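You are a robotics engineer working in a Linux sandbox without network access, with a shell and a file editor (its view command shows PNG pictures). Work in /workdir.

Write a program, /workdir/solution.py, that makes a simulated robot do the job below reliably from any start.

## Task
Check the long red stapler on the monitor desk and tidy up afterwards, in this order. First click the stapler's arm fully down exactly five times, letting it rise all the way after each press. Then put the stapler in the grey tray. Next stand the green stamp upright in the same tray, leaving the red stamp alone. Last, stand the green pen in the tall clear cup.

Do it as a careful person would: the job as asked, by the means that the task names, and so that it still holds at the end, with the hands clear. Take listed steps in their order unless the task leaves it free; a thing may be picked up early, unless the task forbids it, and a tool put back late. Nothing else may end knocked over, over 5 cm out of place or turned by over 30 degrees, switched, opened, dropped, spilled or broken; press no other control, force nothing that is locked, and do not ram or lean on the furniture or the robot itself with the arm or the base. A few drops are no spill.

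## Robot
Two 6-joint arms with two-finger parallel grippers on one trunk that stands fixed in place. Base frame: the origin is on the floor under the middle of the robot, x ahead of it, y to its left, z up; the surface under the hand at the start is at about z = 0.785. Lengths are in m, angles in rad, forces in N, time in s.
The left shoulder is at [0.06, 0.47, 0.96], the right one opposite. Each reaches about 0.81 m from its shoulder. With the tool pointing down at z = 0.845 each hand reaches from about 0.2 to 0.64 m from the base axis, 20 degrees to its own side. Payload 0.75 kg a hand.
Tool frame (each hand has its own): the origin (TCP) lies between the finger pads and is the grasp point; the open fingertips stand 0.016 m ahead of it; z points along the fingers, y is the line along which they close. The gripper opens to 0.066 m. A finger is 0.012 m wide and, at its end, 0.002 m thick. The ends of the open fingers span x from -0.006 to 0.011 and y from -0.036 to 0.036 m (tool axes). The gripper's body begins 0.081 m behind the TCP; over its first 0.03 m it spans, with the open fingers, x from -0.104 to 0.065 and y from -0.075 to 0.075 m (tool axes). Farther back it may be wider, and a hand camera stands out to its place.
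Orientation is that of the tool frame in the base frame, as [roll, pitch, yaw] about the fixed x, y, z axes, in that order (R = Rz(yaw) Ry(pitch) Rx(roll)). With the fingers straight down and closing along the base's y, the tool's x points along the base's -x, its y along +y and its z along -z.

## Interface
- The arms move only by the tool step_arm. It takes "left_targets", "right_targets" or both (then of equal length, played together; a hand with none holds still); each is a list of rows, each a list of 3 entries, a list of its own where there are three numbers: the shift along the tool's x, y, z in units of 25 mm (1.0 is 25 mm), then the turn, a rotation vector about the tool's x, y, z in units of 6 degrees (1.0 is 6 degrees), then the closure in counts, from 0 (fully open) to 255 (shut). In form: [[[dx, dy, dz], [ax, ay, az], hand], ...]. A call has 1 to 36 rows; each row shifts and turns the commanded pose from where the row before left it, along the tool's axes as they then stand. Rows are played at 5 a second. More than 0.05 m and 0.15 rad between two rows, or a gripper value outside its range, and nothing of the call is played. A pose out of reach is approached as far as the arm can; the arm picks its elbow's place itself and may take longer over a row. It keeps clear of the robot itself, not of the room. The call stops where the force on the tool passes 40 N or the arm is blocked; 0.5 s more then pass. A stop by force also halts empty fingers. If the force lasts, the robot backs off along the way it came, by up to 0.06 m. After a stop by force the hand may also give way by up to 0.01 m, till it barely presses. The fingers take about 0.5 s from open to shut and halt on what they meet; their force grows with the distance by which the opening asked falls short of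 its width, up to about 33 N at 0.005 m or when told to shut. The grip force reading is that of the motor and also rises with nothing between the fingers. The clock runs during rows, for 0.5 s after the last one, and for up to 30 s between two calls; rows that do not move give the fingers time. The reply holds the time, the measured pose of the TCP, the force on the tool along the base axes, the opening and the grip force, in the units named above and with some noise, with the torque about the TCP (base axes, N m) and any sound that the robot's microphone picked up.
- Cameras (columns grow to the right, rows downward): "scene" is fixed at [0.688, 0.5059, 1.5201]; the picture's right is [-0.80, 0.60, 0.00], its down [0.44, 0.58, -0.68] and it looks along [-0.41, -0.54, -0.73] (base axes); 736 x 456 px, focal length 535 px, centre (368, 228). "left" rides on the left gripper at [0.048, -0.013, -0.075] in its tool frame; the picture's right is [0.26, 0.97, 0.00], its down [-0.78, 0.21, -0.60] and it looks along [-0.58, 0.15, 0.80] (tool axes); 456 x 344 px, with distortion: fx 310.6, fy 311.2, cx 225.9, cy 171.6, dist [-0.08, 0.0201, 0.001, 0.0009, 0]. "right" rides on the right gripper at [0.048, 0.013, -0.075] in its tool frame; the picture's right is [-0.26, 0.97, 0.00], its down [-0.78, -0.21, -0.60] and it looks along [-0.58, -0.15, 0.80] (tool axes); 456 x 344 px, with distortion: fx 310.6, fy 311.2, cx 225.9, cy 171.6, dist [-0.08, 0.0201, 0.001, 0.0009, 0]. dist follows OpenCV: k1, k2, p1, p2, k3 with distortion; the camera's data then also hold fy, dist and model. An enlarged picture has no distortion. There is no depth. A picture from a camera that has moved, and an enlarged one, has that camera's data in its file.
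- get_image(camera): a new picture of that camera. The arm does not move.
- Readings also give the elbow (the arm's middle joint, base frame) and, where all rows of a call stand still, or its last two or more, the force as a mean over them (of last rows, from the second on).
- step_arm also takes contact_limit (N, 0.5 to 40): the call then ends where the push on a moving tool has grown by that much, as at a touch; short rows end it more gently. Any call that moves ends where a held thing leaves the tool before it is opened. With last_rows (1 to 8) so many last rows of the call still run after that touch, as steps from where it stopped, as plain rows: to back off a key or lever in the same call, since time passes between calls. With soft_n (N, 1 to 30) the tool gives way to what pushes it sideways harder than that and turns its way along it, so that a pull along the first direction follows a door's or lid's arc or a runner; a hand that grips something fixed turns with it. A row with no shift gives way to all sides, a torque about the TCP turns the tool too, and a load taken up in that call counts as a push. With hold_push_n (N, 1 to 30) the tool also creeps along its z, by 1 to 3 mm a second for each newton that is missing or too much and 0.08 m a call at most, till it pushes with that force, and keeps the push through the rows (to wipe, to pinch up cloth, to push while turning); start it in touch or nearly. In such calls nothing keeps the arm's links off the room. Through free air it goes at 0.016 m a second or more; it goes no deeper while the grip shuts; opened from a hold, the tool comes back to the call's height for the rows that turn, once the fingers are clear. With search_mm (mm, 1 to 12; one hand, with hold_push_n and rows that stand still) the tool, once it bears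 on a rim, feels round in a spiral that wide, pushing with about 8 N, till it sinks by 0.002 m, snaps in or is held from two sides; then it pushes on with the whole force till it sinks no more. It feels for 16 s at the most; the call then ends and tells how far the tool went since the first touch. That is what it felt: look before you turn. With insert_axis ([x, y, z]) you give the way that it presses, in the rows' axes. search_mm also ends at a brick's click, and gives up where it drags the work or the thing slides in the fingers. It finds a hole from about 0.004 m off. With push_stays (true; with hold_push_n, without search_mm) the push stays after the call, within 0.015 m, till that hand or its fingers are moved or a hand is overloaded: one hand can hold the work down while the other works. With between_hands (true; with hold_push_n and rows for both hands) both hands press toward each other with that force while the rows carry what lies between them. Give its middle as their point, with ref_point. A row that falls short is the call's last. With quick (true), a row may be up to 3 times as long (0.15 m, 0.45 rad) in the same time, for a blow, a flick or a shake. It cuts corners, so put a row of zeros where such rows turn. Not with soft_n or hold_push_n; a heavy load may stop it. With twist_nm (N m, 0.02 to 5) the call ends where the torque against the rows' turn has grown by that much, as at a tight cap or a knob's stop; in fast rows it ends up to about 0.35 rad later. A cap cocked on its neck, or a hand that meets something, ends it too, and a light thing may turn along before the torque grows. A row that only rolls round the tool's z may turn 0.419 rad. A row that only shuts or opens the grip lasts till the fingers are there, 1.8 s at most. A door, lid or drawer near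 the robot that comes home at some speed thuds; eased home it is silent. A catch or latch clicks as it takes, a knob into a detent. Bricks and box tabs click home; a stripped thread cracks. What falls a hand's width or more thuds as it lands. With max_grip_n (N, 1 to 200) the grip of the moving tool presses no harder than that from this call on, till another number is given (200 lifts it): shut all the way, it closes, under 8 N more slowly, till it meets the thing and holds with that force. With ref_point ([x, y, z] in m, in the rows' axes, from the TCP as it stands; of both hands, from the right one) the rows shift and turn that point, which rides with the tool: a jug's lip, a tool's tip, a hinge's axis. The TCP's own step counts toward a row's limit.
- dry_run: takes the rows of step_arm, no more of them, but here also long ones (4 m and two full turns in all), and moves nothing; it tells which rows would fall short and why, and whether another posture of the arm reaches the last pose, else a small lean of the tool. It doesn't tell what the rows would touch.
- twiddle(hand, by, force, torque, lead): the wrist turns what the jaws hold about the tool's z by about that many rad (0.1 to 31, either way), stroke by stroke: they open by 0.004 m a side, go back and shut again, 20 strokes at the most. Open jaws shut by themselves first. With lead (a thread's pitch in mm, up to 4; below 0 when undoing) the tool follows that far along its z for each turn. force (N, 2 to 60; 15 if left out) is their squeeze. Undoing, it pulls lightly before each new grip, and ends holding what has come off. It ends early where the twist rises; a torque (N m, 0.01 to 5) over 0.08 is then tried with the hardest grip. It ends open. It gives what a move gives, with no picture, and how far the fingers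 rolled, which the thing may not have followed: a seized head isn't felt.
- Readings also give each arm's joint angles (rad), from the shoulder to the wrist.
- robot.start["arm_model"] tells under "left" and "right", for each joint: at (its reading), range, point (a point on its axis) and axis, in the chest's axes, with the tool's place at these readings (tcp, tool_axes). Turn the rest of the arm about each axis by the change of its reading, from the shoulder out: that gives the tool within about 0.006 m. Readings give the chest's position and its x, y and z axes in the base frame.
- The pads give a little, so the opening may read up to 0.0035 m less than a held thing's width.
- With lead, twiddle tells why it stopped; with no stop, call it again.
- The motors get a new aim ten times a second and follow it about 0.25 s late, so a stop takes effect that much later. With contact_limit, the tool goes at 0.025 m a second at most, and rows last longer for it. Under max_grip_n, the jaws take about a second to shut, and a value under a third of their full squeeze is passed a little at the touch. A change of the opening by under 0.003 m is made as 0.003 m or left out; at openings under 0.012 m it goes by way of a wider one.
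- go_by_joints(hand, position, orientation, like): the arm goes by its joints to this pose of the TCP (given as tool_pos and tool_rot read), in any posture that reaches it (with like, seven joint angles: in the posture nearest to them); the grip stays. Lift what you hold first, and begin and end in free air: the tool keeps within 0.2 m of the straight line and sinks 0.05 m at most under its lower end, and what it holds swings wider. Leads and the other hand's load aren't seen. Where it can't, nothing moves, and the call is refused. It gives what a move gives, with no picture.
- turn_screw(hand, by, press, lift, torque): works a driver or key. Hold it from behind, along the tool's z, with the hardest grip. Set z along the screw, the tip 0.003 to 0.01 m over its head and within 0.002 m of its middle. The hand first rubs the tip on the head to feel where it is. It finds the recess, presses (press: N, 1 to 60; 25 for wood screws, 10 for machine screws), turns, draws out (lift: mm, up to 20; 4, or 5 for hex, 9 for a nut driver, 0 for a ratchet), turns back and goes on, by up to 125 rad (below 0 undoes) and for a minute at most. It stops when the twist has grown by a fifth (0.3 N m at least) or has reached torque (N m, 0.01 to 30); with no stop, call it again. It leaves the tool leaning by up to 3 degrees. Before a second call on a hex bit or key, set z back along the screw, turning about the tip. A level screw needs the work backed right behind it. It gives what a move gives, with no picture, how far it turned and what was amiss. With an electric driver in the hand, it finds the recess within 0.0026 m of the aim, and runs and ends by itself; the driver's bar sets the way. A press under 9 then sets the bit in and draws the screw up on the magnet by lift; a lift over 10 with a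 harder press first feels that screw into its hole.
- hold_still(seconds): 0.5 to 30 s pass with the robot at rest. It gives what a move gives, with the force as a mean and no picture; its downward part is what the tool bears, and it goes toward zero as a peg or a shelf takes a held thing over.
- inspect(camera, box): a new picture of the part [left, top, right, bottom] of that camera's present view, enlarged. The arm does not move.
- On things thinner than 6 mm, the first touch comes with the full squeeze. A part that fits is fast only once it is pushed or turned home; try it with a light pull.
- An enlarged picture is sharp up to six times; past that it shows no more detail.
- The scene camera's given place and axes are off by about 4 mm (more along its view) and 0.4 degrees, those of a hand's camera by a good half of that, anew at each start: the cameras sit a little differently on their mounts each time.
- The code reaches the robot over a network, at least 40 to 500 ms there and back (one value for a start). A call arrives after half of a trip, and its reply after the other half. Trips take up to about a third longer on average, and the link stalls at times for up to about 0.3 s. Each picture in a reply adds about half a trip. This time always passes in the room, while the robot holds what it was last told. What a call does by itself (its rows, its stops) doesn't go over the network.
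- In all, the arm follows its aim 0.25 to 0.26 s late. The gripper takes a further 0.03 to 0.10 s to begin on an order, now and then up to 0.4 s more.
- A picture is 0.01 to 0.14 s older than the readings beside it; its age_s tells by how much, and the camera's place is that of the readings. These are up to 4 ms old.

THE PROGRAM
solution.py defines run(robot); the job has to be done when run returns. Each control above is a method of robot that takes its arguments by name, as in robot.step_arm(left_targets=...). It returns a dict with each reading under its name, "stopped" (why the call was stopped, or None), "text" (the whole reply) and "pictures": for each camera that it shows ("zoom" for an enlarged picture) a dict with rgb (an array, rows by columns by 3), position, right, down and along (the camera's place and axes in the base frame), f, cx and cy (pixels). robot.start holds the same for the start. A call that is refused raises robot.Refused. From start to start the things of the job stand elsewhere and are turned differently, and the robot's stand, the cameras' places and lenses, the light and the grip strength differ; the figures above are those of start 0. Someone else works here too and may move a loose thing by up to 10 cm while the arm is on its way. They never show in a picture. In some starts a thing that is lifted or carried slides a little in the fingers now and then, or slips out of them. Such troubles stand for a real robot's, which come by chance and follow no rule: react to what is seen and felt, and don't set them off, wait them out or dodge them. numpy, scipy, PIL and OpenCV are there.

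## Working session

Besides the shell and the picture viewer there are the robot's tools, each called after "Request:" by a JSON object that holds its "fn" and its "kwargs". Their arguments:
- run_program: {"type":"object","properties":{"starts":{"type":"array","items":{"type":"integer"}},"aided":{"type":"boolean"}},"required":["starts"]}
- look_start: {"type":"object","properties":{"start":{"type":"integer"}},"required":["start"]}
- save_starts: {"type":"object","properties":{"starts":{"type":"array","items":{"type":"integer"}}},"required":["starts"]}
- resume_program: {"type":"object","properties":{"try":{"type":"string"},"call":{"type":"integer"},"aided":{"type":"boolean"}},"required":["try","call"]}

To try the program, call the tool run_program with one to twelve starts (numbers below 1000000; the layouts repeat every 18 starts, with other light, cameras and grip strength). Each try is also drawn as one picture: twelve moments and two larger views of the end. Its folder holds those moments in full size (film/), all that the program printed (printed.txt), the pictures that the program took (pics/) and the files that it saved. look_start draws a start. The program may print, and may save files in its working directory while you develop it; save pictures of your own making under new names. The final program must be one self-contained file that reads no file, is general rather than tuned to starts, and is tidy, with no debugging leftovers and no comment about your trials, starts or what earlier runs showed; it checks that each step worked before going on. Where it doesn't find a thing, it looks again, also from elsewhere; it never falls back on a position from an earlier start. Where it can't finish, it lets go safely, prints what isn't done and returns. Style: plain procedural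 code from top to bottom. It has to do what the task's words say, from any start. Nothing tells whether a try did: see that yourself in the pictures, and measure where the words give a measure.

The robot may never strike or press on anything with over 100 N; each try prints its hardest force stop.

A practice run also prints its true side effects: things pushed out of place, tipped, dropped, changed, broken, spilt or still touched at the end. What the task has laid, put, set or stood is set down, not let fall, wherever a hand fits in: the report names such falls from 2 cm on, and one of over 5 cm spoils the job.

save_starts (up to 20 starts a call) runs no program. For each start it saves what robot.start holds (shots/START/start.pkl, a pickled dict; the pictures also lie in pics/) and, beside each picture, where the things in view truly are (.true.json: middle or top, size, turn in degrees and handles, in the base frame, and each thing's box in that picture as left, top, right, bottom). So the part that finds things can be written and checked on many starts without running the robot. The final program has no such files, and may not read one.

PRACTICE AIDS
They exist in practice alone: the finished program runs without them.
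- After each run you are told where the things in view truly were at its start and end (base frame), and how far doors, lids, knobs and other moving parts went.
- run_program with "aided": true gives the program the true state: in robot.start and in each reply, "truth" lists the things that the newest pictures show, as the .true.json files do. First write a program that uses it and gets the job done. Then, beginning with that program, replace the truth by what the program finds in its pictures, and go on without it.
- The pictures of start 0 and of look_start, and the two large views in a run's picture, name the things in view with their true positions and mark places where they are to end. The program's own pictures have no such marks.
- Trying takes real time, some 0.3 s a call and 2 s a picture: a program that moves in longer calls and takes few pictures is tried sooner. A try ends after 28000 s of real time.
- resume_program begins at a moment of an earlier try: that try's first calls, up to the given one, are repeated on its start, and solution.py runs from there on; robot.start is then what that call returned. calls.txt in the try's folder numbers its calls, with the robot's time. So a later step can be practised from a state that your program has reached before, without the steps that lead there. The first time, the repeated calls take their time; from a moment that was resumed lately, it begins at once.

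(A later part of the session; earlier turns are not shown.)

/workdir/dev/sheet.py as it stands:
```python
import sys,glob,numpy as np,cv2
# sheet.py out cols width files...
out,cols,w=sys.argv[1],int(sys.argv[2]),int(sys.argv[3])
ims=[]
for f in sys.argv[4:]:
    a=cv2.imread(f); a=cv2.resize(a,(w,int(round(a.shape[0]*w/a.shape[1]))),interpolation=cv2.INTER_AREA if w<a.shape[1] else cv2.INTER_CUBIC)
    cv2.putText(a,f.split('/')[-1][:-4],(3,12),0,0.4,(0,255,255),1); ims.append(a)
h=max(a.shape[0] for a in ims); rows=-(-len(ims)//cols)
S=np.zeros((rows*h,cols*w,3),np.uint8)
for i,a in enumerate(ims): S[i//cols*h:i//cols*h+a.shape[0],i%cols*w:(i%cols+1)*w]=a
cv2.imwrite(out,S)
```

Request:
{"fn": "run_program", "kwargs": {"starts": [0,2,3,7,9,10,12,13,14,15,16,17], "aided": true}}

```text
start 0: the program ran to its end; ended at 444 s after 239 calls; force stops 0; side effects: none; picture: runs/008_start0/film.png
truly, at the start (base frame, m): stapler arm middle [0.43, 0.045, 0.826], turned to -0.0 degrees (shut 0.0, open 9.0); stapler middle [0.431, 0.045, 0.801], turned -166.0 degrees; scrap tray top [0.316, -0.136, 0.788], turned 102.0 degrees; passed stamp middle [0.56, 0.03, 0.82], turned -90.0 degrees; pen middle [0.431, 0.227, 0.79], turned -89.0 degrees; tall sample cup middle [0.383, 0.149, 0.828], turned -108.0 degrees; scrap tray middle [0.316, -0.136, 0.796], turned 102.0 degrees; computer power button middle [0.627, 0.235, 0.914], slid to -0.0 (shut 0.0, open 0.004); reject stamp middle [0.53, 0.3, 0.82], turned -90.0 degrees
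truly, at the end (base frame, m): stapler arm middle [0.358, -0.129, 0.829], turned to -0.0 degrees (shut 0.0, open 9.0); stapler middle [0.358, -0.128, 0.804], turned -78.0 degrees; passed stamp middle [0.281, -0.129, 0.823], turned -137.0 degrees; pen middle [0.387, 0.158, 0.859], turned -113.0 degrees; tall sample cup middle [0.383, 0.149, 0.828], turned -108.0 degrees; scrap tray middle [0.316, -0.136, 0.796], turned 102.0 degrees; reject stamp middle [0.53, 0.3, 0.82], turned -90.0 degrees; die plug knob middle [0.513, -0.494, 1.052], slid to 0.0 (shut 0.0, open 0.035); computer power button middle [0.627, 0.235, 0.914], slid to -0.0 (shut 0.0, open 0.004)
truly, parts that move: stapler arm turns from 0 (shut) to 9 (open) degrees: -0 at the start, -0 to 9 on the way, -0 at the end; computer power button slides from 0 (shut) to 4 (open) mm: -0 at the start, -0 to -0 on the way, -0 at the end; die plug knob slides from 0 (shut) to 35 (open) mm: 0 at the start, 0 to 0 on the way, 0 at the end; melt flow tester start button slides from 0 (shut) to 4 (open) mm: -0 at the start, -0 to -0 on the way, -0 at the end; melt flow tester heat button slides from 0 (shut) to 4 (open) mm: -0 at the start, -0 to -0 on the way, -0 at the end; right desk outlet switch turns from 0 (shut) to 24 (open) degrees: 24 at the start, 24 to 24 on the way, 24 at the end; strand knock-off pin slides from 0 (shut) to 25 (open) mm: 0 at the start, 0 to 0 on the way, 0 at the end
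All done.

start 2: the program ran to its end; ended at 369 s after 241 calls; force stops 0; side effects: none; picture: runs/008_start2/film.png
truly, at the start (base frame, m): stapler arm middle [0.404, -0.024, 0.826], turned to -0.0 degrees (shut 0.0, open 9.0); stapler middle [0.405, -0.024, 0.801], turned -176.0 degrees; scrap tray top [0.449, -0.26, 0.788], turned 112.0 degrees; passed stamp middle [0.56, -0.02, 0.82], turned -90.0 degrees; pen middle [0.388, 0.238, 0.79], turned 89.0 degrees; tall sample cup middle [0.433, 0.061, 0.828], turned -90.0 degrees; scrap tray middle [0.449, -0.26, 0.796], turned 112.0 degrees; computer power button middle [0.627, 0.185, 0.914], slid to -0.0 (shut 0.0, open 0.004); reject stamp middle [0.53, 0.25, 0.82], turned -90.0 degrees
truly, at the end (base frame, m): stapler arm middle [0.481, -0.247, 0.829], turned to -0.0 degrees (shut 0.0, open 9.0); stapler middle [0.482, -0.248, 0.804], turned 112.0 degrees; passed stamp middle [0.415, -0.296, 0.823], turned 113.0 degrees; pen middle [0.423, 0.063, 0.859], turned 149.0 degrees; tall sample cup middle [0.433, 0.061, 0.828], turned -90.0 degrees; scrap tray middle [0.449, -0.26, 0.796], turned 112.0 degrees
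truly, parts that move: stapler arm turns from 0 (shut) to 9 (open) degrees: -0 at the start, -0 to 9 on the way, -0 at the end; computer power button slides from 0 (shut) to 4 (open) mm: -0 at the start, -0 to -0 on the way, -0 at the end; die plug knob slides from 0 (shut) to 35 (open) mm: 0 at the start, 0 to 0 on the way, 0 at the end; right desk outlet switch turns from 0 (shut) to 24 (open) degrees: 24 at the start, 24 to 24 on the way, 24 at the end
All done.

start 3: the program ran to its end; ended at 359 s after 221 calls; force stops 0; side effects: none; picture: runs/008_start3/film.png
truly, at the start (base frame, m): stapler arm middle [0.275, -0.014, 0.826], turned to -0.0 degrees (shut 0.0, open 9.0); stapler middle [0.274, -0.014, 0.801], turned 16.0 degrees; scrap tray top [0.409, -0.203, 0.788], turned 164.0 degrees; passed stamp middle [0.51, -0.02, 0.82], turned -90.0 degrees; pen middle [0.278, 0.172, 0.79], turned -6.0 degrees; tall sample cup middle [0.395, 0.068, 0.828], turned 114.0 degrees; scrap tray middle [0.409, -0.203, 0.796], turned 164.0 degrees; computer power button middle [0.577, 0.185, 0.914], slid to -0.0 (shut 0.0, open 0.004); power adapter middle [0.615, -0.095, 0.801], turned -98.0 degrees; reject stamp middle [0.48, 0.25, 0.82], turned -90.0 degrees; adapter cord middle [0.667, -0.254, 0.789]; tied cable bundle middle [0.626, 0.066, 0.799], turned -78.0 degrees
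truly, at the end (base frame, m): stapler arm middle [0.421, -0.172, 0.829], turned to -0.0 degrees (shut 0.0, open 9.0); stapler middle [0.419, -0.172, 0.804], turned -16.0 degrees; scrap tray top [0.409, -0.203, 0.788], turned 164.0 degrees; passed stamp middle [0.363, -0.22, 0.823], turned 164.0 degrees; pen middle [0.385, 0.066, 0.859], turned -176.0 degrees; tall sample cup middle [0.395, 0.068, 0.828], turned 114.0 degrees; scrap tray middle [0.409, -0.203, 0.796], turned 164.0 degrees; reject stamp middle [0.48, 0.25, 0.82], turned -90.0 degrees; computer power button middle [0.577, 0.185, 0.914], slid to -0.0 (shut 0.0, open 0.004)
truly, parts that move: stapler arm turns from 0 (shut) to 9 (open) degrees: -0 at the start, -0 to 9 on the way, -0 at the end; computer power button slides from 0 (shut) to 4 (open) mm: -0 at the start, -0 to -0 on the way, -0 at the end; right desk outlet switch turns from 0 (shut) to 24 (open) degrees: 24 at the start, 24 to 24 on the way, 24 at the end
All done.

start 7: the program ran to its end; ended at 365 s after 255 calls; force stops 0; side effects: none; picture: runs/008_start7/film.png
truly, at the start (base frame, m): stapler arm middle [0.379, 0.089, 0.826], turned to -0.0 degrees (shut 0.0, open 9.0); stapler middle [0.379, 0.088, 0.801], turned 89.0 degrees; scrap tray top [0.399, -0.188, 0.788], turned 26.0 degrees; passed stamp middle [0.56, 0.03, 0.82], turned -90.0 degrees; pen middle [0.36, 0.227, 0.79], turned -18.0 degrees; tall sample cup middle [0.447, 0.152, 0.828], turned 103.0 degrees; scrap tray middle [0.399, -0.188, 0.796], turned 26.0 degrees; computer power button middle [0.627, 0.235, 0.914], slid to -0.0 (shut 0.0, open 0.004); reject stamp middle [0.53, 0.3, 0.82], turned -90.0 degrees; tied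 cable bundle middle [0.676, 0.116, 0.799], turned -78.0 degrees
truly, at the end (base frame, m): stapler arm middle [0.417, -0.227, 0.829], turned to -0.0 degrees (shut 0.0, open 9.0); stapler middle [0.418, -0.227, 0.804], turned -154.0 degrees; scrap tray top [0.399, -0.188, 0.788], turned 26.0 degrees; passed stamp middle [0.415, -0.132, 0.823], turned -153.0 degrees; pen middle [0.438, 0.15, 0.859], turned -179.0 degrees; tall sample cup middle [0.447, 0.152, 0.828], turned 103.0 degrees; scrap tray middle [0.399, -0.188, 0.796], turned 26.0 degrees; reject stamp middle [0.53, 0.3, 0.82], turned -90.0 degrees; computer power button middle [0.627, 0.235, 0.914], slid to -0.0 (shut 0.0, open 0.004)
truly, parts that move: stapler arm turns from 0 (shut) to 9 (open) degrees: -0 at the start, -0 to 9 on the way, -0 at the end; computer power button slides from 0 (shut) to 4 (open) mm: -0 at the start, -0 to -0 on the way, -0 at the end; die plug knob slides from 0 (shut) to 35 (open) mm: 0 at the start, 0 to 0 on the way, 0 at the end; melt flow tester start button slides from 0 (shut) to 4 (open) mm: -0 at the start, -0 to -0 on the way, -0 at the end; right desk outlet switch turns from 0 (shut) to 24 (open) degrees: 24 at the start, 24 to 24 on the way, 24 at the end; strand knock-off pin slides from 0 (shut) to 25 (open) mm: 0 at the start, 0 to 0 on the way, 0 at the end
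All done.

start 9: the program ran to its end; ended at 358 s after 238 calls; force stops 0; side effects: none; picture: runs/008_start9/film.png
truly, at the start (base frame, m): stapler arm middle [0.363, -0.035, 0.826], turned to -0.0 degrees (shut 0.0, open 9.0); stapler middle [0.362, -0.035, 0.801], turned -4.0 degrees; scrap tray top [0.323, -0.257, 0.788], turned -78.0 degrees; passed stamp middle [0.56, -0.02, 0.82], turned -90.0 degrees; pen middle [0.368, 0.232, 0.79], turned -161.0 degrees; tall sample cup middle [0.412, 0.073, 0.828], turned 161.0 degrees; scrap tray middle [0.323, -0.257, 0.796], turned -78.0 degrees; reject stamp middle [0.53, 0.25, 0.82], turned -90.0 degrees; computer power button middle [0.627, 0.185, 0.914], slid to -0.0 (shut 0.0, open 0.004); die plug knob middle [0.513, -0.544, 1.052], slid to 0.0 (shut 0.0, open 0.035)
truly, at the end (base frame, m): stapler arm middle [0.366, -0.249, 0.829], turned to -0.0 degrees (shut 0.0, open 9.0); stapler middle [0.365, -0.248, 0.804], turned -78.0 degrees; passed stamp middle [0.299, -0.282, 0.823], turned -18.0 degrees; pen middle [0.419, 0.078, 0.859], turned 45.0 degrees; tall sample cup middle [0.412, 0.073, 0.828], turned 161.0 degrees; scrap tray middle [0.323, -0.257, 0.796], turned -78.0 degrees; reject stamp middle [0.53, 0.25, 0.82], turned -90.0 degrees; die plug knob middle [0.513, -0.544, 1.052], slid to 0.0 (shut 0.0, open 0.035); computer power button middle [0.627, 0.185, 0.914], slid to -0.0 (shut 0.0, open 0.004)
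truly, parts that move: stapler arm turns from 0 (shut) to 9 (open) degrees: -0 at the start, -0 to 9 on the way, -0 at the end; computer power button slides from 0 (shut) to 4 (open) mm: -0 at the start, -0 to -0 on the way, -0 at the end; die plug knob slides from 0 (shut) to 35 (open) mm: 0 at the start, 0 to 0 on the way, 0 at the end; melt flow tester start button slides from 0 (shut) to 4 (open) mm: -0 at the start, -0 to -0 on the way, -0 at the end; melt flow tester heat button slides from 0 (shut) to 4 (open) mm: -0 at the start, -0 to -0 on the way, -0 at the end; melt flow tester purge button slides from 0 (shut) to 4 (open) mm: -0 at the start, -0 to -0 on the way, -0 at the end; melt flow bench drawer slides from 0 (shut) to 410 (open) mm: 0 at the start, 0 to 0 on the way, 0 at the end; melt flow tester cut button slides from 0 (shut) to 4 (open) mm: -0 at the start, -0 to -0 on the way, -0 at the end
All done.

start 10: the program ran to its end; ended at 478 s after 253 calls; force stops 0; side effects: none; picture: runs/008_start10/film.png
truly, at the start (base frame, m): stapler arm middle [0.328, -0.043, 0.826], turned to -0.0 degrees (shut 0.0, open 9.0); stapler middle [0.329, -0.043, 0.801], turned -178.0 degrees; scrap tray top [0.313, -0.178, 0.788], turned 178.0 degrees; passed stamp middle [0.56, -0.02, 0.82], turned -90.0 degrees; pen middle [0.401, 0.06, 0.79], turned -158.0 degrees; tall sample cup middle [0.46, 0.253, 0.828], turned -152.0 degrees; scrap tray middle [0.313, -0.178, 0.796], turned 178.0 degrees; computer power button middle [0.627, 0.185, 0.914], slid to -0.0 (shut 0.0, open 0.004); reject stamp middle [0.53, 0.25, 0.82], turned -90.0 degrees; power adapter middle [0.665, -0.095, 0.801], turned -98.0 degrees; tied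 cable bundle middle [0.676, 0.066, 0.799], turned -78.0 degrees
truly, at the end (base frame, m): stapler arm middle [0.314, -0.143, 0.829], turned to -0.0 degrees (shut 0.0, open 9.0); stapler middle [0.315, -0.143, 0.804], turned 178.0 degrees; passed stamp middle [0.352, -0.211, 0.823], turned 178.0 degrees; pen middle [0.453, 0.245, 0.859], turned -128.0 degrees; tall sample cup middle [0.46, 0.253, 0.828], turned -152.0 degrees; scrap tray middle [0.313, -0.178, 0.796], turned 178.0 degrees; reject stamp middle [0.53, 0.25, 0.82], turned -90.0 degrees; computer monitor middle [0.735, 0.485, 1.062], turned -90.0 degrees; computer power button middle [0.627, 0.185, 0.914], slid to -0.0 (shut 0.0, open 0.004)
truly, parts that move: stapler arm turns from 0 (shut) to 9 (open) degrees: -0 at the start, -0 to 9 on the way, -0 at the end; computer power button slides from 0 (shut) to 4 (open) mm: -0 at the start, -0 to -0 on the way, -0 at the end; die plug knob slides from 0 (shut) to 35 (open) mm: 0 at the start, 0 to 0 on the way, 0 at the end; right desk outlet switch turns from 0 (shut) to 24 (open) degrees: 24 at the start, 24 to 24 on the way, 24 at the end
Trouble: the pen is not where it was.
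All done.

start 12: the program ran to its end; ended at 589 s after 296 calls; force stops 0; side effects: none; picture: runs/008_start12/film.png
truly, at the start (base frame, m): stapler arm middle [0.461, 0.073, 0.826], turned to -0.0 degrees (shut 0.0, open 9.0); stapler middle [0.462, 0.072, 0.801], turned 132.0 degrees; scrap tray top [0.36, -0.207, 0.788], turned 108.0 degrees; passed stamp middle [0.56, -0.02, 0.82], turned -90.0 degrees; pen middle [0.305, 0.148, 0.79], turned 166.0 degrees; tall sample cup middle [0.352, 0.085, 0.828], turned 9.0 degrees; scrap tray middle [0.36, -0.207, 0.796], turned 108.0 degrees; computer power button middle [0.627, 0.185, 0.914], slid to -0.0 (shut 0.0, open 0.004); reject stamp middle [0.53, 0.25, 0.82], turned -90.0 degrees; power adapter middle [0.665, -0.095, 0.801], turned -98.0 degrees; tied cable bundle middle [0.676, 0.066, 0.799], turned -78.0 degrees
truly, at the end (base frame, m): stapler arm middle [0.393, -0.199, 0.829], turned to -0.0 degrees (shut 0.0, open 9.0); stapler middle [0.393, -0.198, 0.804], turned -72.0 degrees; passed stamp middle [0.34, -0.238, 0.823], turned -72.0 degrees; pen middle [0.345, 0.077, 0.859], turned -127.0 degrees; tall sample cup middle [0.352, 0.085, 0.828], turned 9.0 degrees; scrap tray middle [0.361, -0.207, 0.796], turned 108.0 degrees; reject stamp middle [0.53, 0.25, 0.82], turned -90.0 degrees
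truly, parts that move: stapler arm turns from 0 (shut) to 9 (open) degrees: -0 at the start, -0 to 9 on the way, -0 at the end; computer power button slides from 0 (shut) to 4 (open) mm: -0 at the start, -0 to -0 on the way, -0 at the end
All done.

start 13: the program ran to its end; ended at 446 s after 300 calls; force stops 0; side effects: none; picture: runs/008_start13/film.png
truly, at the start (base frame, m): stapler arm middle [0.492, 0.096, 0.826], turned to -0.0 degrees (shut 0.0, open 9.0); stapler middle [0.493, 0.096, 0.801], turned -169.0 degrees; scrap tray top [0.357, -0.247, 0.788], turned -105.0 degrees; passed stamp middle [0.56, -0.02, 0.82], turned -90.0 degrees; pen middle [0.304, 0.117, 0.79], turned 164.0 degrees; tall sample cup middle [0.46, 0.236, 0.828], turned -139.0 degrees; scrap tray middle [0.357, -0.247, 0.796], turned -105.0 degrees; reject stamp middle [0.53, 0.25, 0.82], turned -90.0 degrees; computer power button middle [0.627, 0.185, 0.914], slid to -0.0 (shut 0.0, open 0.004); power adapter middle [0.665, -0.095, 0.801], turned -98.0 degrees
truly, at the end (base frame, m): stapler arm middle [0.391, -0.258, 0.829], turned to -0.0 degrees (shut 0.0, open 9.0); stapler middle [0.391, -0.257, 0.804], turned -105.0 degrees; scrap tray top [0.357, -0.247, 0.788], turned -105.0 degrees; passed stamp middle [0.339, -0.201, 0.823], turned -105.0 degrees; pen middle [0.455, 0.245, 0.859], turned 122.0 degrees; tall sample cup middle [0.46, 0.236, 0.828], turned -139.0 degrees; scrap tray middle [0.357, -0.247, 0.796], turned -105.0 degrees; reject stamp middle [0.53, 0.25, 0.82], turned -90.0 degrees; computer monitor middle [0.735, 0.485, 1.062], turned -90.0 degrees; computer power button middle [0.627, 0.185, 0.914], slid to -0.0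 (shut 0.0, open 0.004)
truly, parts that move: stapler arm turns from 0 (shut) to 9 (open) degrees: -0 at the start, -0 to 9 on the way, -0 at the end; computer power button slides from 0 (shut) to 4 (open) mm: -0 at the start, -0 to -0 on the way, -0 at the end; die plug knob slides from 0 (shut) to 35 (open) mm: 0 at the start, 0 to 0 on the way, 0 at the end; melt flow tester start button slides from 0 (shut) to 4 (open) mm: -0 at the start, -0 to -0 on the way, -0 at the end; melt flow tester heat button slides from 0 (shut) to 4 (open) mm: -0 at the start, -0 to -0 on the way, -0 at the end; melt flow bench drawer slides from 0 (shut) to 410 (open) mm: 0 at the start, 0 to 0 on the way, 0 at the end; right desk outlet switch turns from 0 (shut) to 24 (open) degrees: 24 at the start, 24 to 24 on the way, 24 at the end
All done.

start 14: the program ran to its end; ended at 514 s after 339 calls; force stops 0; side effects: none; picture: runs/008_start14/film.png
truly, at the start (base frame, m): stapler arm middle [0.488, -0.045, 0.826], turned to -0.0 degrees (shut 0.0, open 9.0); stapler middle [0.487, -0.045, 0.801], turned -5.0 degrees; scrap tray top [0.428, -0.201, 0.788], turned 165.0 degrees; passed stamp middle [0.61, 0.03, 0.82], turned -90.0 degrees; pen middle [0.326, 0.099, 0.79], turned -89.0 degrees; tall sample cup middle [0.489, 0.235, 0.828], turned 0.0 degrees; scrap tray middle [0.428, -0.201, 0.796], turned 165.0 degrees; reject stamp middle [0.58, 0.3, 0.82], turned -90.0 degrees; computer power button middle [0.677, 0.235, 0.914], slid to -0.0 (shut 0.0, open 0.004)
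truly, at the end (base frame, m): stapler arm middle [0.439, -0.17, 0.829], turned to -0.0 degrees (shut 0.0, open 9.0); stapler middle [0.438, -0.17, 0.804], turned -15.0 degrees; scrap tray top [0.428, -0.201, 0.788], turned 166.0 degrees; passed stamp middle [0.457, -0.254, 0.823], turned 166.0 degrees; pen middle [0.326, 0.099, 0.79], turned -89.0 degrees; tall sample cup middle [0.489, 0.235, 0.828], turned 0.0 degrees; scrap tray middle [0.428, -0.201, 0.796], turned 166.0 degrees
truly, parts that move: stapler arm turns from 0 (shut) to 9 (open) degrees: -0 at the start, -0 to 9 on the way, -0 at the end; computer power button slides from 0 (shut) to 4 (open) mm: -0 at the start, -0 to -0 on the way, -0 at the end; die plug knob slides from 0 (shut) to 35 (open) mm: 0 at the start, 0 to 0 on the way, 0 at the end; melt flow tester start button slides from 0 (shut) to 4 (open) mm: -0 at the start, -0 to -0 on the way, -0 at the end; melt flow bench drawer slides from 0 (shut) to 410 (open) mm: 0 at the start, 0 to 0 on the way, 0 at the end; right desk outlet switch turns from 0 (shut) to 24 (open) degrees: 24 at the start, 24 to 24 on the way, 24 at the end
Trouble: the pen is not where it was.
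Trouble: the pen is not where it was.
Trouble: the pen is not where it was.
Trouble: the pen is not where it was.
Trouble: the pen is not where it was.
Trouble: the pen is not where it was.
Trouble: the pen is not where it was.
Trouble: the pen is not where it was.
Not done: put the pen in the cup; see that the stapler has stayed; see that the green stamp has stayed; see that the pen has stayed.

start 15: the program ran to its end; ended at 374 s after 258 calls; force stops 0; side effects: none; picture: runs/008_start15/film.png
truly, at the start (base frame, m): stapler arm middle [0.438, 0.047, 0.826], turned to -0.0 degrees (shut 0.0, open 9.0); stapler middle [0.438, 0.046, 0.801], turned 86.0 degrees; scrap tray top [0.35, -0.222, 0.788], turned -31.0 degrees; passed stamp middle [0.56, -0.07, 0.82], turned -90.0 degrees; pen middle [0.333, 0.19, 0.79], turned -32.0 degrees; tall sample cup middle [0.38, 0.081, 0.828], turned 87.0 degrees; scrap tray middle [0.35, -0.222, 0.796], turned -31.0 degrees; reject stamp middle [0.53, 0.2, 0.82], turned -90.0 degrees; computer power button middle [0.627, 0.135, 0.914], slid to -0.0 (shut 0.0, open 0.004); power adapter middle [0.665, -0.145, 0.801], turned -98.0 degrees
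truly, at the end (base frame, m): stapler arm middle [0.367, -0.196, 0.829], turned to -0.0 degrees (shut 0.0, open 9.0); stapler middle [0.366, -0.196, 0.804], turned -30.0 degrees; passed stamp middle [0.362, -0.282, 0.823], turned 149.0 degrees; pen middle [0.37, 0.079, 0.86], turned -178.0 degrees; tall sample cup middle [0.38, 0.081, 0.828], turned 87.0 degrees; scrap tray middle [0.35, -0.222, 0.796], turned -31.0 degrees; reject stamp middle [0.53, 0.2, 0.82], turned -90.0 degrees
truly, parts that move: stapler arm turns from 0 (shut) to 9 (open) degrees: -0 at the start, -0 to 9 on the way, -0 at the end; computer power button slides from 0 (shut) to 4 (open) mm: -0 at the start, -0 to -0 on the way, -0 at the end; die plug knob slides from 0 (shut) to 35 (open) mm: 0 at the start, 0 to 0 on the way, 0 at the end; melt flow tester start button slides from 0 (shut) to 4 (open) mm: -0 at the start, -0 to -0 on the way, -0 at the end; right desk outlet switch turns from 0 (shut) to 24 (open) degrees: 24 at the start, 24 to 24 on the way, 24 at the end
Trouble: the pen is not where it was.
All done.

start 16: the program ran to its end; ended at 247 s after 175 calls; force stops 9, the hardest at 40 N; side effects: none; picture: runs/008_start16/film.png
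truly, at the start (base frame, m): stapler arm middle [0.471, 0.011, 0.826], turned to -0.0 degrees (shut 0.0, open 9.0); stapler middle [0.471, 0.01, 0.801], turned 106.0 degrees; scrap tray top [0.406, -0.214, 0.788], turned -144.0 degrees; passed stamp middle [0.61, 0.03, 0.82], turned -90.0 degrees; pen middle [0.43, 0.172, 0.79], turned -70.0 degrees; tall sample cup middle [0.527, 0.286, 0.828], turned 169.0 degrees; scrap tray middle [0.406, -0.214, 0.796], turned -144.0 degrees
truly, at the end (base frame, m): stapler arm middle [0.515, -0.075, 0.826], turned to -0.0 degrees (shut 0.0, open 9.0); stapler middle [0.515, -0.076, 0.801], turned 102.0 degrees; scrap tray top [0.406, -0.214, 0.788], turned -144.0 degrees; passed stamp middle [0.61, 0.03, 0.82], turned -90.0 degrees; pen middle [0.43, 0.172, 0.79], turned -70.0 degrees; tall sample cup middle [0.527, 0.286, 0.828], turned 169.0 degrees; scrap tray middle [0.406, -0.214, 0.796], turned -144.0 degrees
truly, parts that move: stapler arm turns from 0 (shut) to 9 (open) degrees: -0 at the start, -0 to 9 on the way, -0 at the end; die plug knob slides from 0 (shut) to 35 (open) mm: 0 at the start, 0 to 0 on the way, 0 at the end; computer power button slides from 0 (shut) to 4 (open) mm: -0 at the start, -0 to -0 on the way, -0 at the end; melt flow tester start button slides from 0 (shut) to 4 (open) mm: -0 at the start, -0 to -0 on the way, -0 at the end
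 pose is now the measured one.
Trouble: the right arm was stopped: stopped in row 3 (right hand): the force on the tool passed its limit at 40 N (the readings are from after the stop); the commanded pose is now the measured one.
Trouble: the right arm was stopped: stopped in row 5 (right hand): the force on the tool passed its limit at 40 N (the readings are from after the stop); the commanded pose is now the measured one.
Trouble: the right arm was stopped: stopped in row 6 (right hand): the force on the tool passed its limit at 40 N (the readings are from after the stop); the commanded pose is now the measured one.
Trouble: the right arm was stopped: stopped in row 5 (right hand): the force on the tool passed its limit at 40 N (the readings are from after the stop); the commanded pose is now the measured one.
Trouble: the right arm was stopped: stopped in row 5 (right hand): the force on the tool passed its limit at 40 N (the readings are from after the stop); the commanded pose is now the measured one.
Trouble: the right arm was stopped: stopped in row 8 (right hand): the force on the tool passed its limit at 40 N (the readings are from after the stop); the commanded pose is now the measured one.
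Trouble: the right hand can't reach that far.
Trouble: the right hand can't reach that far.
Trouble: the right hand can't reach that far.
Trouble: the right hand can't reach that far.
Trouble: the right hand can't reach that far.
Trouble: the right hand can't reach that far.
Trouble: the right hand can't reach that far.
Trouble: the right hand can't reach that far.
Trouble: the right hand can't reach that far.
Trouble: the right arm was stopped: stopped in row 5 (right hand): the force on the tool passed its limit at 40 N (the readings are from after the stop); the commanded pose is now the measured one.
Trouble: the right arm was stopped: stopped in row 6 (right hand): the force on the tool passed its limit at 40 N (the readings are from after the stop); the commanded pose is now the measured one.
Trouble: the right hand can't reach that far.
Trouble: the right hand can't reach that far.
Trouble: the right hand can't reach that far.
Trouble: the right hand can't reach that far.
Trouble: the right hand can't reach that far.
Trouble: the right hand can't reach that far.
Not done: put the stapler in the tray; put the green stamp in the tray; put the pen in the cup; see that the stapler has stayed; see that the green stamp has stayed; see that the pen has stayed.

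start 17: the program ran to its end; ended at 404 s after 296 calls; force stops 0; side effects: none; picture: runs/008_start17/film.png
truly, at the start (base frame, m): stapler arm middle [0.453, 0.013, 0.826], turned to -0.0 degrees (shut 0.0, open 9.0); stapler middle [0.454, 0.012, 0.801], turned 141.0 degrees; scrap tray top [0.416, -0.195, 0.788], turned 47.0 degrees; passed stamp middle [0.56, -0.02, 0.82], turned -90.0 degrees; pen middle [0.289, 0.035, 0.79], turned 80.0 degrees; tall sample cup middle [0.41, 0.122, 0.828], turned -59.0 degrees; reject stamp middle [0.53, 0.25, 0.82], turned -90.0 degrees; computer power button middle [0.627, 0.185, 0.914], slid to -0.0 (shut 0.0, open 0.004); scrap tray middle [0.416, -0.195, 0.796], turned 47.0 degrees
truly, at the end (base frame, m): stapler arm middle [0.443, -0.219, 0.829], turned to -0.0 degrees (shut 0.0, open 9.0); stapler middle [0.443, -0.22, 0.804], turned 47.0 degrees; passed stamp middle [0.401, -0.169, 0.823], turned -135.0 degrees; pen middle [0.401, 0.12, 0.86], turned 175.0 degrees; tall sample cup middle [0.41, 0.122, 0.828], turned -59.0 degrees; scrap tray middle [0.418, -0.193, 0.796], turned 47.0 degrees; reject stamp middle [0.53, 0.25, 0.82], turned -90.0 degrees; computer power button middle [0.627, 0.185, 0.914], slid to -0.0 (shut 0.0, open 0.004)
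truly, parts that move: stapler arm turns from 0 (shut) to 9 (open) degrees: -0 at the start, -0 to 9 on the way, -0 at the end; computer power button slides from 0 (shut) to 4 (open) mm: -0 at the start, -0 to -0 on the way, -0 at the end; die plug knob slides from 0 (shut) to 35 (open) mm: 0 at the start, 0 to 0 on the way, 0 at the end; right desk outlet switch turns from 0 (shut) to 24 (open) degrees: 24 at the start, 24 to 24 on the way, 24 at the end
All done.
```

```bash
cd /workdir; python3 dev/sumlog.py 008 | cut -c1-420; grep -n "tidy pen" -A40 runs/008_start14/log.txt | cut -c1-200 | head -70
```

```text
0 press l q3=1. F26 w slid0/0 | apler r t30/-0 q3=1. F19 w32.7 slid1/1 | stamp l t40/-90 q3=1. F30 w46.9 slid2/1 | pen l t10/-0 @-30.3 q3=1.8 F18 w8.7 slid7/3  437.5 c239 END 
2 press r q3=1.1 F23 w slid0/0 | apler r t-30/180 q3=1.4 F25 w35.5 slid6/7 | stamp r t-40/90 q3=0.9 F32 w47.0 slid8/2 | pen l t10/180 @30.3 q3=2. F18 w8.5 slid3/2  367.8 c241 END 
3 press r q3=1.4 F21 w slid0/0 | apler r t0/180 q3=1.3 F19 w32.1 slid1/1 | stamp r t-30/-90 q3=0.9 F22 w47.3 slid22/12 | pen l t10/180 @30.3 q3=1.7 F17 w8.4 slid1/1  355.8 c221 END 
7 press l q3=1.1 F20 w slid0/0 | apler r t-30/-0 q3=1.1 F26 w34.7 slid2/1 | stamp l t40/90 q3=1. F32 w47.0 slid3/3 | pen l t10/-0 @41.7 q3=1.9 F14 w8.0 slid1/1  362.3 c255 END 
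9 press r q3=1.2 F21 w slid0/0 | apler r t-20/-0 q3=1.4 F21 w35.0 slid1/1 | stamp r t-50/90 q3=1.1 F20 w47.1 slid2/1 | pen l t10/180 @30.3 q3=2. F18 w8.6 slid3/2  356.0 c238 END 
10 press r q3=1.1 F25 w slid0/0 | apler r t0/-0 q3=1.3 F18 w32.0>31.5>30.7 slid7/1 | stamp r t-40/-90 q3=0.9 F32 w47.0 slid2/1 | pen l t10/180 @30.3 | !! pick_up the pen is not where it was q3=1.3 F11 w slid0/0 | pen l t20/180 @32.2 q3=1. F29 w8.5 slid7/6  468.8 c253 END 
12 press l q3=1.1 F23 w slid0/0 | apler l t10/-0 RELAY q3=1.2 F27 w31.8 slid2/1 | apler r t0/-0 q3=1.1 F20 w32.6 slid2/0 | stamp r t-40/-90 q3=0.9 F14 w47.0 slid2/1 | pen l t10/180 @30.3 q3=2.1 F21 w8.5 slid4/3  582.2 c296 END 
13 press l q3=1.2 F26 w slid0/0 | apler l t20/-0 RELAY q3=1.2 F19 w32.8 slid1/1 | apler r t-20/-0 q3=1.2 F16 w32.5 slid1/1 | stamp r t50/90 q3=1. F25 w47.0 slid3/1 | pen l t10/180 @30.3 q3=2. F15 w8.4 slid2/1  441.9 c300 END 
14 press r q3=1.1 F27 w slid0/0 | apler r t20/180 q3=0.9 F37 w33.6 slid2/1 | stamp l t60/-150 RELAY q3=1.3 F22 w23.1 slid5/1 | stamp r t10/-0 q3=1.2 F11 w23.1 slid3/1 | pen l t-10/-0 @36.7 q3=1.2 F7 w slid0/0 | !! pick_up the pen is not where it was q3=1.2 F9 w slid0/0 | pen l t-10/-0 @36.7 q3=1.2 F9 w slid0/0 | !! pick_up the pen is not where it was q3=1.2 F11 w slid0/0 | pen l t-10/-0 @36.7 q3=1.2 F8 w slid0/0 | !!
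15 press r q3=1.1 F16 w slid0/0 | apler r t30/-170 q3=0.9 F23 w32.9 slid2/3 | stamp r t-30/-90 q3=1. F23 w47.0 slid2/1 | pen l t10/-0 @41.7 | !! pick_up the pen is not where it was q3=1.9 F11 w slid0/0 | pen l t-10/-0 @36.7 q3=1. F18 w8.2 slid2/1  371.5 c258 END 
16 !! click_stapler the stapler is not seen with its  q3=1.1 F24 w slid0/0 | apler r t-30/-10 q3=0.8 F36 w slid0/0 | !! play the right arm was stopped: stopped in row  q3=0.8 F24 w slid1/5 | !! play the right arm was stopped: stopped in row  q3=0.8 F12 w slid0/0 | !! play the right arm was stopped: stopped in row  q3=0.8 F12 w slid0/0 | !! play the right arm was stopped: stopped in row  q3=0.8 F18 w slid0/0 | !! play
17 press r q3=1.1 F18 w slid0/0 | apler l t10/-0 RELAY q3=0.9 F26 w34.3 slid1/2 | apler r t10/180 q3=1.1 F13 w33.0 slid2/2 | stamp r t50/-90 q3=1. F16 w47.3 slid3/1 | pen l t10/180 @30.3 q3=1.7 F17 w8.6 slid1/1  401.7 c296 END 
251: 320.5 c218 == tidy pen
252- 320.5 c218 == find cup
253- 320.5 c219  see v080 scene f3111 red+100/100 cup+94/100
254- 320.5 c219  look cup True moved [-0.3 -0.3  0. ] [ 0.  -0.  -0.1] at [489.4 232.8 785.1] err [-0.6  0.5]
255- 320.5 c219 == find pen
256- 320.5 c220  see v081 scene f2310 pen+125/53 cup?100/28
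257- 320.5 c220  look pen True moved [ 0.4  0.1 -0. ] [-0.  -0.  -0.1] at [327.7  97.5 790.1] err [0.7 1.4]
258- 320.5 c221  see v082 scene f524 sta+100/100 gre+100/100 tra+91/55 pen+125/41 red+100/100 cup+98/100
259- 320.5 c221 == pick_up pen
260- 320.5 c221 PLAN pen left tilt -10 turn -0 [36.7  0.  12.2] 
261- 326.3 c222  travel r [ 172.1 -217.5 1124. ] miss [-0.3  1.6 -3.1] 0.5deg q [ 1.1 -0.6  1.9 -0.   1.3 -0. ] w65.9
262- 332.6 c224  travel l [328.5  52.2 851.5] miss [-1.3 -0.5  1.7] 1.1deg q [-1.   0.7  1.2  0.1  1.4  0.5] w27.9
263- 332.6 c225  see v083 left f292 tra?100/11 pen?125/11
264- 332.6 c226  see v084 scene f2298 cup?100/31
265- 332.6 c227  see v085 right f978 pen+79/42
266- 332.6 c227  look pen True moved [ 0.1  0.1 -0. ] [ 0.  -0.  -0.1] at [327.7  97.7 790.1] err [0.9 1.1]
267- 339.2 c231  reach l [328.5  57.2 823.9] miss [-4.7 -3.6  2.5] 0.7deg F [-3.5  4.1 -4.3] w27.9
268- 339.2 c232  see v086 left f292 pen?125/12
269- 339.2 c233  see v087 scene f2320 cup?100/30
270- 339.2 c234  see v088 right f978 
271- 339.2 c234  look pen False moved [ 0.   0.1 -0. ] [0. 0. 0.] at [327.7  97.8 790.1] err [0.9 1.2]
272- 339.2 c234 !! pick_up the pen is not where it was
273- 339.2 c234 == back_off
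274- 344.9 c236  reach l [333.5  51.9 870.7] miss [1.3 0.3 6.9] 0.6deg F [-2.1  3.2 -8.3] w65.9
275- 349.9 c237  travel l [ 225.5  253.9 1117.8] miss [ 5.6 -1.8 -6.2] 1.4deg q [-0.9 -0.5  1.9  0.   1.4 -0. ] w65.9
276: 349.9 c237 == tidy pen
277- 349.9 c237 == find cup
278- 349.9 c238  see v089 scene f3104 red+100/100 cup+83/100
279- 349.9 c238  look cup True moved [ 0.  -0.1  0. ] [-0.   0.  -0.2] at [489.2 232.3 785.1] err [-0.7 -0.2]
280- 349.9 c238 == find pen
281- 349.9 c239  see v090 scene f2320 pen+125/69 cup?100/30
282- 349.9 c239  look pen True moved [ 0.1 -0.3 -0. ] [-0.  -0.  -0.1] at [327.8  97.5 790.1] err [0.9 1.1]
283- 349.9 c240  see v091 scene f524 sta+100/100 gre+100/100 tra+91/55 pen+125/69 red+100/100 cup+98/100
284- 349.9 c240 == pick_up pen
285- 349.9 c240 PLAN pen left tilt -10 turn -0 [36.7  0.  12.2] 
286- 349.9 c240  travel r [ 172.1 -217.5 1124. ] miss [-0.3 -0.2 -5.1] 0.7deg q [ 1.1 -0.6  1.9 -0.   1.3 -0. ] w65.9
287- 358.3 c242  travel l [328.5  52.2 851.5] miss [ 0.1  0.7 -3. ] 0.4deg q [-1.   0.7  1.2  0.1  1.4  0.5] w27.9
288- 358.3 c243  see v092 left f292 tra?100/11 pen?125/8
289- 358.3 c244  see v093 scene f2320 cup?100/28
290- 358.3 c245  see v094 right f978 pen+96/67
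291- 358.3 c245  look pen True moved [ 0.1  0.  -0. ] [-0.  -0.  -0.1] at [327.8  97.5 790. ] err [1. 1.]
292- 365.3 c249  reach l [328.5  57.1 823.9] miss [ 0.7 -0.2  2.6] 0.2deg F [ 4.  -7.5  0.3] w27.9
293- 365.3 c250  see v095 left f292 pen?125/12
294- 365.3 c251  see v096 scene f2320 cup?100/28
295- 365.3 c252  see v097 right f978 
296- 365.3 c252  look pen False moved [ 0.   0.1 -0. ] [-0. -0.  0.] at [327.8  97.7 790. ] err [1.  1.2]
297- 365.3 c252 !! pick_up the pen is not where it was
298- 365.3 c252 == back_off
299- 372.6 c255  reach l [328.1  48.3 870.7] miss [-0.3 -1.1 -0.1] 0.5deg F [ -2.7   2.8 -10.1] w65.9
300- 377.5 c256  travel l [ 225.5  253.9 1117.8] miss [ 3.8 -4.6 -5.6] 1.8deg q [-0.9 -0.6  1.9  0.   1.4 -0. ] w65.9
301: 377.5 c256 == tidy pen
302- 377.5 c256 == find cup
303- 377.5 c257  see v098 scene f3104 red+100/100 cup+91/100
304- 377.5 c257  look cup True moved [ 0.1 -0.1  0. ] [-0. -0.  0.] at [489.3 232.1 785.2] err [-0.6 -0.3]
305- 377.5 c257 == find pen
306- 377.5 c258  see v099 scene f2298 pen+125/69 cup?100/31
307- 377.5 c258  look pen True moved [ 0.  -0.2 -0. ] [-0. -0. -0.] at [327.8  97.5 790. ] err [0.8 1.1]
308- 377.5 c259  see v100 scene f524 sta+100/100 gre+100/100 tra+91/55 pen+125/69 red+100/100 cup+98/100
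309- 377.5 c259 == pick_up pen
310- 377.5 c259 PLAN pen left tilt -10 turn -0 [36.7  0.  12.2] 
311- 377.5 c259  travel r [ 172.1 -217.5 1124. ] miss [-0.4 -0.7 -4.8] 0.7deg q [ 1.2 -0.6  1.9 -0.   1.3 -0. ] w65.9
312- 386.1 c261  travel l [328.5  52.2 851.5] miss [-1.   3.6 -3. ] 0.5deg q [-1.   0.7  1.2  0.1  1.4  0.5] w27.9
313- 386.1 c262  see v101 left f292 tra?100/14 pen?125/6
314- 386.1 c263  see v102 scene f2320 cup?100/28
315- 386.1 c264  see v103 right f978 pen+89/55
316- 386.1 c264  look pen True moved [ 0.1  0.1 -0. ] [-0. -0. -0.] at [327.7  97.6 790. ] err [0.9 1.1]
317- 390.5 c266  reach l [328.5  57.1 823.9] miss [-0.  -0.4 -0.2] 0.3deg F [ 3.7 -5.   5.7] w27.9
318- 390.5 c267  see v104 left f292 pen?125/12
319- 390.5 c268  see v105 scene f2320 cup?100/28
320- 390.5 c269  see v106 right f978 
```

```bash
cd /workdir && d=runs/008_start14; python3 dev/sheet.py /tmp/a.png 3 456 $d/v083.jpg $d/v084.jpg $d/v085.jpg $d/v086.jpg $d/v087.jpg $d/v088.jpg; grep -n "click_stapler" -A140 runs/008_start16/log.txt | grep -v " see \|   z " | cut -c1-210 | sed -n '1,75p'
```

```text
32:  49.0 c27 == click_stapler
33-  49.0 c27 == find stapler
35-  49.0 c28  look stapler True moved [ 0.1  0.  -0. ] [ 0.  0. -0.] at [474.5   9.  785. ] err [0. 0.]
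37-  51.7 c30  travel l [ 244.1  262.9 1125.5] miss [ 0.5 -0.8  0.1] 0.3deg q [-0.9 -0.6  1.9  0.   1.3 -0. ] w65.9
38-  57.2 c31  travel r [486.3 -29.7 911.7] miss [-1.2  1.7  3.9] 0.9deg q [ 0.8  0.7  1.1  0.   0.9 -0. ] w65.9
41-  57.2 c33  look stapler True moved [ 0.2 -0.1  0. ] [-0.  0.  0.] at [474.3   8.9 785. ] err [-0.2 -0.1]
42-  63.2 c36  reach r [486.5 -29.8 873.7] miss [-0.2 -0.2  0.3] 0.2deg F [1.3 4.3 4.9] w0.0
46-  63.2 c39  look stapler False moved [-0.4 -0.2  0. ] [-0.  0.  0.] at [473.9   8.7 785. ] err [-84.1  33. ]
47:  63.2 c39 !! click_stapler the stapler is not seen with its arm up
48-  63.2 c39 == back_off
49-  69.1 c41  reach r [471.5 -45.  918.8] miss [1.1 0.9 3.6] 0.5deg F [11.2  9.9 -5.3] w0.0
50-  74.4 c42  travel r [ 225.5 -253.9 1117.8] miss [ 1.8  4.2 -5. ] 1.7deg q [ 0.9 -0.5  1.9 -0.   1.4 -0. ] w0.0
51:  76.7 c43 == click_stapler
52-  76.7 c43 == find stapler
56-  76.7 c46  look stapler False moved [-0.3 -0.1  0. ] [-0.  0. -0.] at [473.6   8.6 785. ] err [-84.3  33.2]
57-  76.7 c46  travel l [ 243.9  262.7 1125.5] miss [ 1.3 -1.9  0.9] 0.5deg q [-0.9 -0.6  2.   0.   1.3 -0. ] w65.9
58-  79.2 c47  travel r [ 243.3 -262.  1125.7] miss [-1.   0.7  2. ] 0.2deg q [ 0.8 -0.6  1.9 -0.   1.3 -0. ] w65.9
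62-  79.2 c50  look stapler False moved [-0.2 -0.1  0. ] [-0.  0.  0.] at [473.4   8.5 785. ] err [-84.   33.4]
64-  79.2 c54  search scene stapler False True [557.1 -24.7 785. ]
68-  79.2 c57  look stapler True moved [ 0.1 -0.1 -0. ] [ 0.   0.  -0.1] at [557.2 -24.8 785. ] err [-0.2  0.2]
70-  84.4 c59  travel l [ 257.   270.3 1131.9] miss [ 1.7 -0.1 -0.8] 0.3deg q [-0.8 -0.6  2.   0.   1.2 -0. ] w65.9
71-  90.2 c60  travel r [548.9 -65.4 911.8] miss [-0.2 -1.1 -2.2] 0.3deg q [ 0.7  0.7  1.  -0.1  0.9  0.1] w65.9
74-  90.2 c62  look stapler True moved [ 0.4  0.  -0. ] [0. 0. 0.] at [557.1 -24.8 785. ] err [-0.3  0.2]
75-  98.3 c67  reach r [549.3 -65.4 873.8] miss [-0.3  1.   1.8] 0.2deg F [-11.5 -11.   -4.5] w0.0
77-  98.3 c68  look stapler True moved [-0. -0. -0.] [ 0.  0. -0.] at [557.  -24.8 785. ] err [-0.3  0.3]
78-  98.3 c68 press right touch z 861.8
80- 100.1 c69  reach r [549.3 -65.4 861.8] miss [ 0.4  0.8 -0.2] 0.2deg F [5.5 4.4 6.3] w0.0
82- 102.2 c70  reach r [548.5 -69.3 841. ] miss [-2.  -1.3 -5.8] 0.6deg F [4.5 4.7 9.3] w0.0
84- 103.4 c71 click 1
85- 109.6 c75  reach r [549.3 -65.4 873.8] miss [0.3 0.2 2.9] 0.4deg F [18.7 14.2 -3.4] w0.0
87- 109.6 c76  look stapler True moved [ 0.6  0.6 -0. ] [ 0.  0. -0.] at [557.7 -24.2 785. ] err [ 0.3 -0.1]
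88- 109.6 c76 press right touch z 861.8
90- 111.2 c77  reach r [549.9 -64.8 861.8] miss [1.6 1.6 3.7] 0.6deg F [-18.5 -14.4   4.1] w0.0
92- 113.1 c78  reach r [549.1 -68.7 841. ] miss [-2.2 -2.5 -6.4] 0.5deg F [-3.7 -1.   9.6] w0.0
94- 114.3 c79 click 2
95- 117.7 c81  reach r [549.9 -64.8 873.8] miss [-0.5 -0.   1.8] 0.1deg F [12.6  8.7 -5.3] w0.0
97- 117.7 c82  look stapler True moved [2.  2.3 0. ] [0.  0.  0.5] at [559.7 -21.8 785. ] err [0.3 0.3]
98- 117.7 c82 press right touch z 861.8
100- 119.5 c83  reach r [552.3 -62.5 861.8] miss [ 0.   0.1 -0.7] 0.3deg F [-18.4 -15.    1.9] w0.0
102- 121.5 c84  reach r [551.6 -66.4 841. ] miss [-1.6 -1.2 -5.3] 0.4deg F [-1.   0.2 11.6] w0.0
104- 122.7 c85 click 3
105- 124.9 c86  reach r [552.3 -62.5 873.8] miss [-0.6  0.1  1. ] 0.3deg F [-1.2 -2.  -9.3] w0.0
107- 124.9 c87  look stapler True moved [0.8 0.8 0. ] [0.  0.  0.3] at [560.5 -21.  785. ] err [-0.   0.2]
108- 124.9 c87 press right touch z 861.8
110- 126.8 c88  reach r [553.3 -61.7 861.8] miss [-0.4 -0.7  0.2] 0.2deg F [1.  2.1 7.6] w0.0
112- 128.8 c89  reach r [552.6 -65.7 841. ] miss [-1.4 -1.1 -5.1] 0.6deg F [ 6.8  7.4 12.7] w0.0
114- 130.0 c90 click 4
115- 133.4 c92  reach r [553.3 -61.7 873.8] miss [-0.3 -0.  -0. ] 0.1deg F [-1.8 -1.1 -8.5] w0.0
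117- 133.4 c93  look stapler True moved [1.1 0.6 0. ] [0.  0.  0.2] at [561.5 -20.4 785. ] err [0.  0.8]
118- 133.4 c93 press right touch z 861.8
120- 135.2 c94  reach r [554.5 -61.2 861.8] miss [0.1 1.6 0.9] 0.3deg F [-0.4 -0.1  6.7] w0.0
122- 137.2 c95  reach r [553.8 -65.1 841. ] miss [-2.2 -0.7 -5.6] 0.7deg F [1.4 0.8 9.7] w0.0
124- 138.4 c96 click 5
125- 144.5 c100  reach r [554.5 -61.2 873.8] miss [0.2 0.  1.8] 0.2deg F [-2.9 -2.  -7. ] w0.0
127- 144.5 c101  look stapler True moved [1.3 0.8 0. ] [0.  0.  0.2] at [562.8 -19.6 785. ] err [0.2 0.6]
128- 146.5 c102  reach r [555.9 -60.4 911.8] miss [1.  1.8 5.9] 0.6deg F [-2.4 -1.3 -9.5] w0.0
129- 152.5 c103  travel r [ 269.2 -285.2 1129.1] miss [ 4.4  3.6 -5.8] 1.9deg q [ 0.7 -0.6  2.  -0.   1.2  0. ] w0.0
130- 154.8 c104 == tidy stapler
131- 154.8 c104 == find tray
133- 154.8 c105  look tray True moved [ 0.2  0.1 -0. ] [ 0. -0.  0.] at [ 407.3 -216.9  784.8] err [-1.3 -0.7]
134- 154.8 c105 == find stapler
136- 154.8 c106  look stapler True moved [ 0.2 -0.  -0. ] [-0.  0.  0.] at [562.6 -19.6 785. ] err [0.  0.6]
138- 154.8 c107 == pick_up stapler
139- 154.8 c107 PLAN stapler right tilt -30 turn -10 [ 0.  0. 44.] 
140- 154.8 c107  travel l [ 259.2  272.5 1132. ] miss [ 4.9  0.1 -0.9] 1.0deg q [-0.8 -0.6  2.   0.   1.2 -0. ] w65.9
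141- 165.1 c109  travel r [554.4 -43.2 872.4] miss [ 0.8 -1.   2.8] 0.7deg q [0.6 0.9 0.8 0.3 1.  2.4] w65.9
144- 165.1 c111  look stapler True moved [ 0.1 -0.1  0. ] [-0.   0.  -0.1] at [562.4 -19.7 785. ] err [0.1 0.5]
145- 169.0 c113  reach r [559.  -30.1 848.1] miss [0.3 0.3 0.7] 0.5deg F [-21.5 -16.7   1. ] w65.9
147- 169.0 c114  look stapler True moved [-0. -0.  0.] [-0. -0.  0.] at [562.4 -19.7 785.1] err [0.1 0.5]
148- 171.4 c115  reach r [562.5 -19.7 829. ] miss [ 0.8 -0.5  0.2] 0.5deg F [-28.4 -21.3   1.8] w65.9
149- 174.9 c118  fingers r 0 ->35.1 32.7
150- 178.9 c121 TEXT stopped in row 2 (right hand): the force on the tool passed its limit at 40 N (the readings are from after the stop); the commanded pose is now the measured one ['stops so far: 1, the harde
151- 179.9 c121 !! play the right arm was stopped: stopped in row 2 (right hand): the force on the tool passed its limit at 40 N (the readings are from after the stop); the commanded pose is now the measured on
152- 179.9 c121 == back_off
153- 183.5 c123  reach r [559.8 -22.1 855.9] miss [ 0.6 -0.2 -4. ] 0.3deg F [-19.1 -14.3  -4.3] w35.1
```

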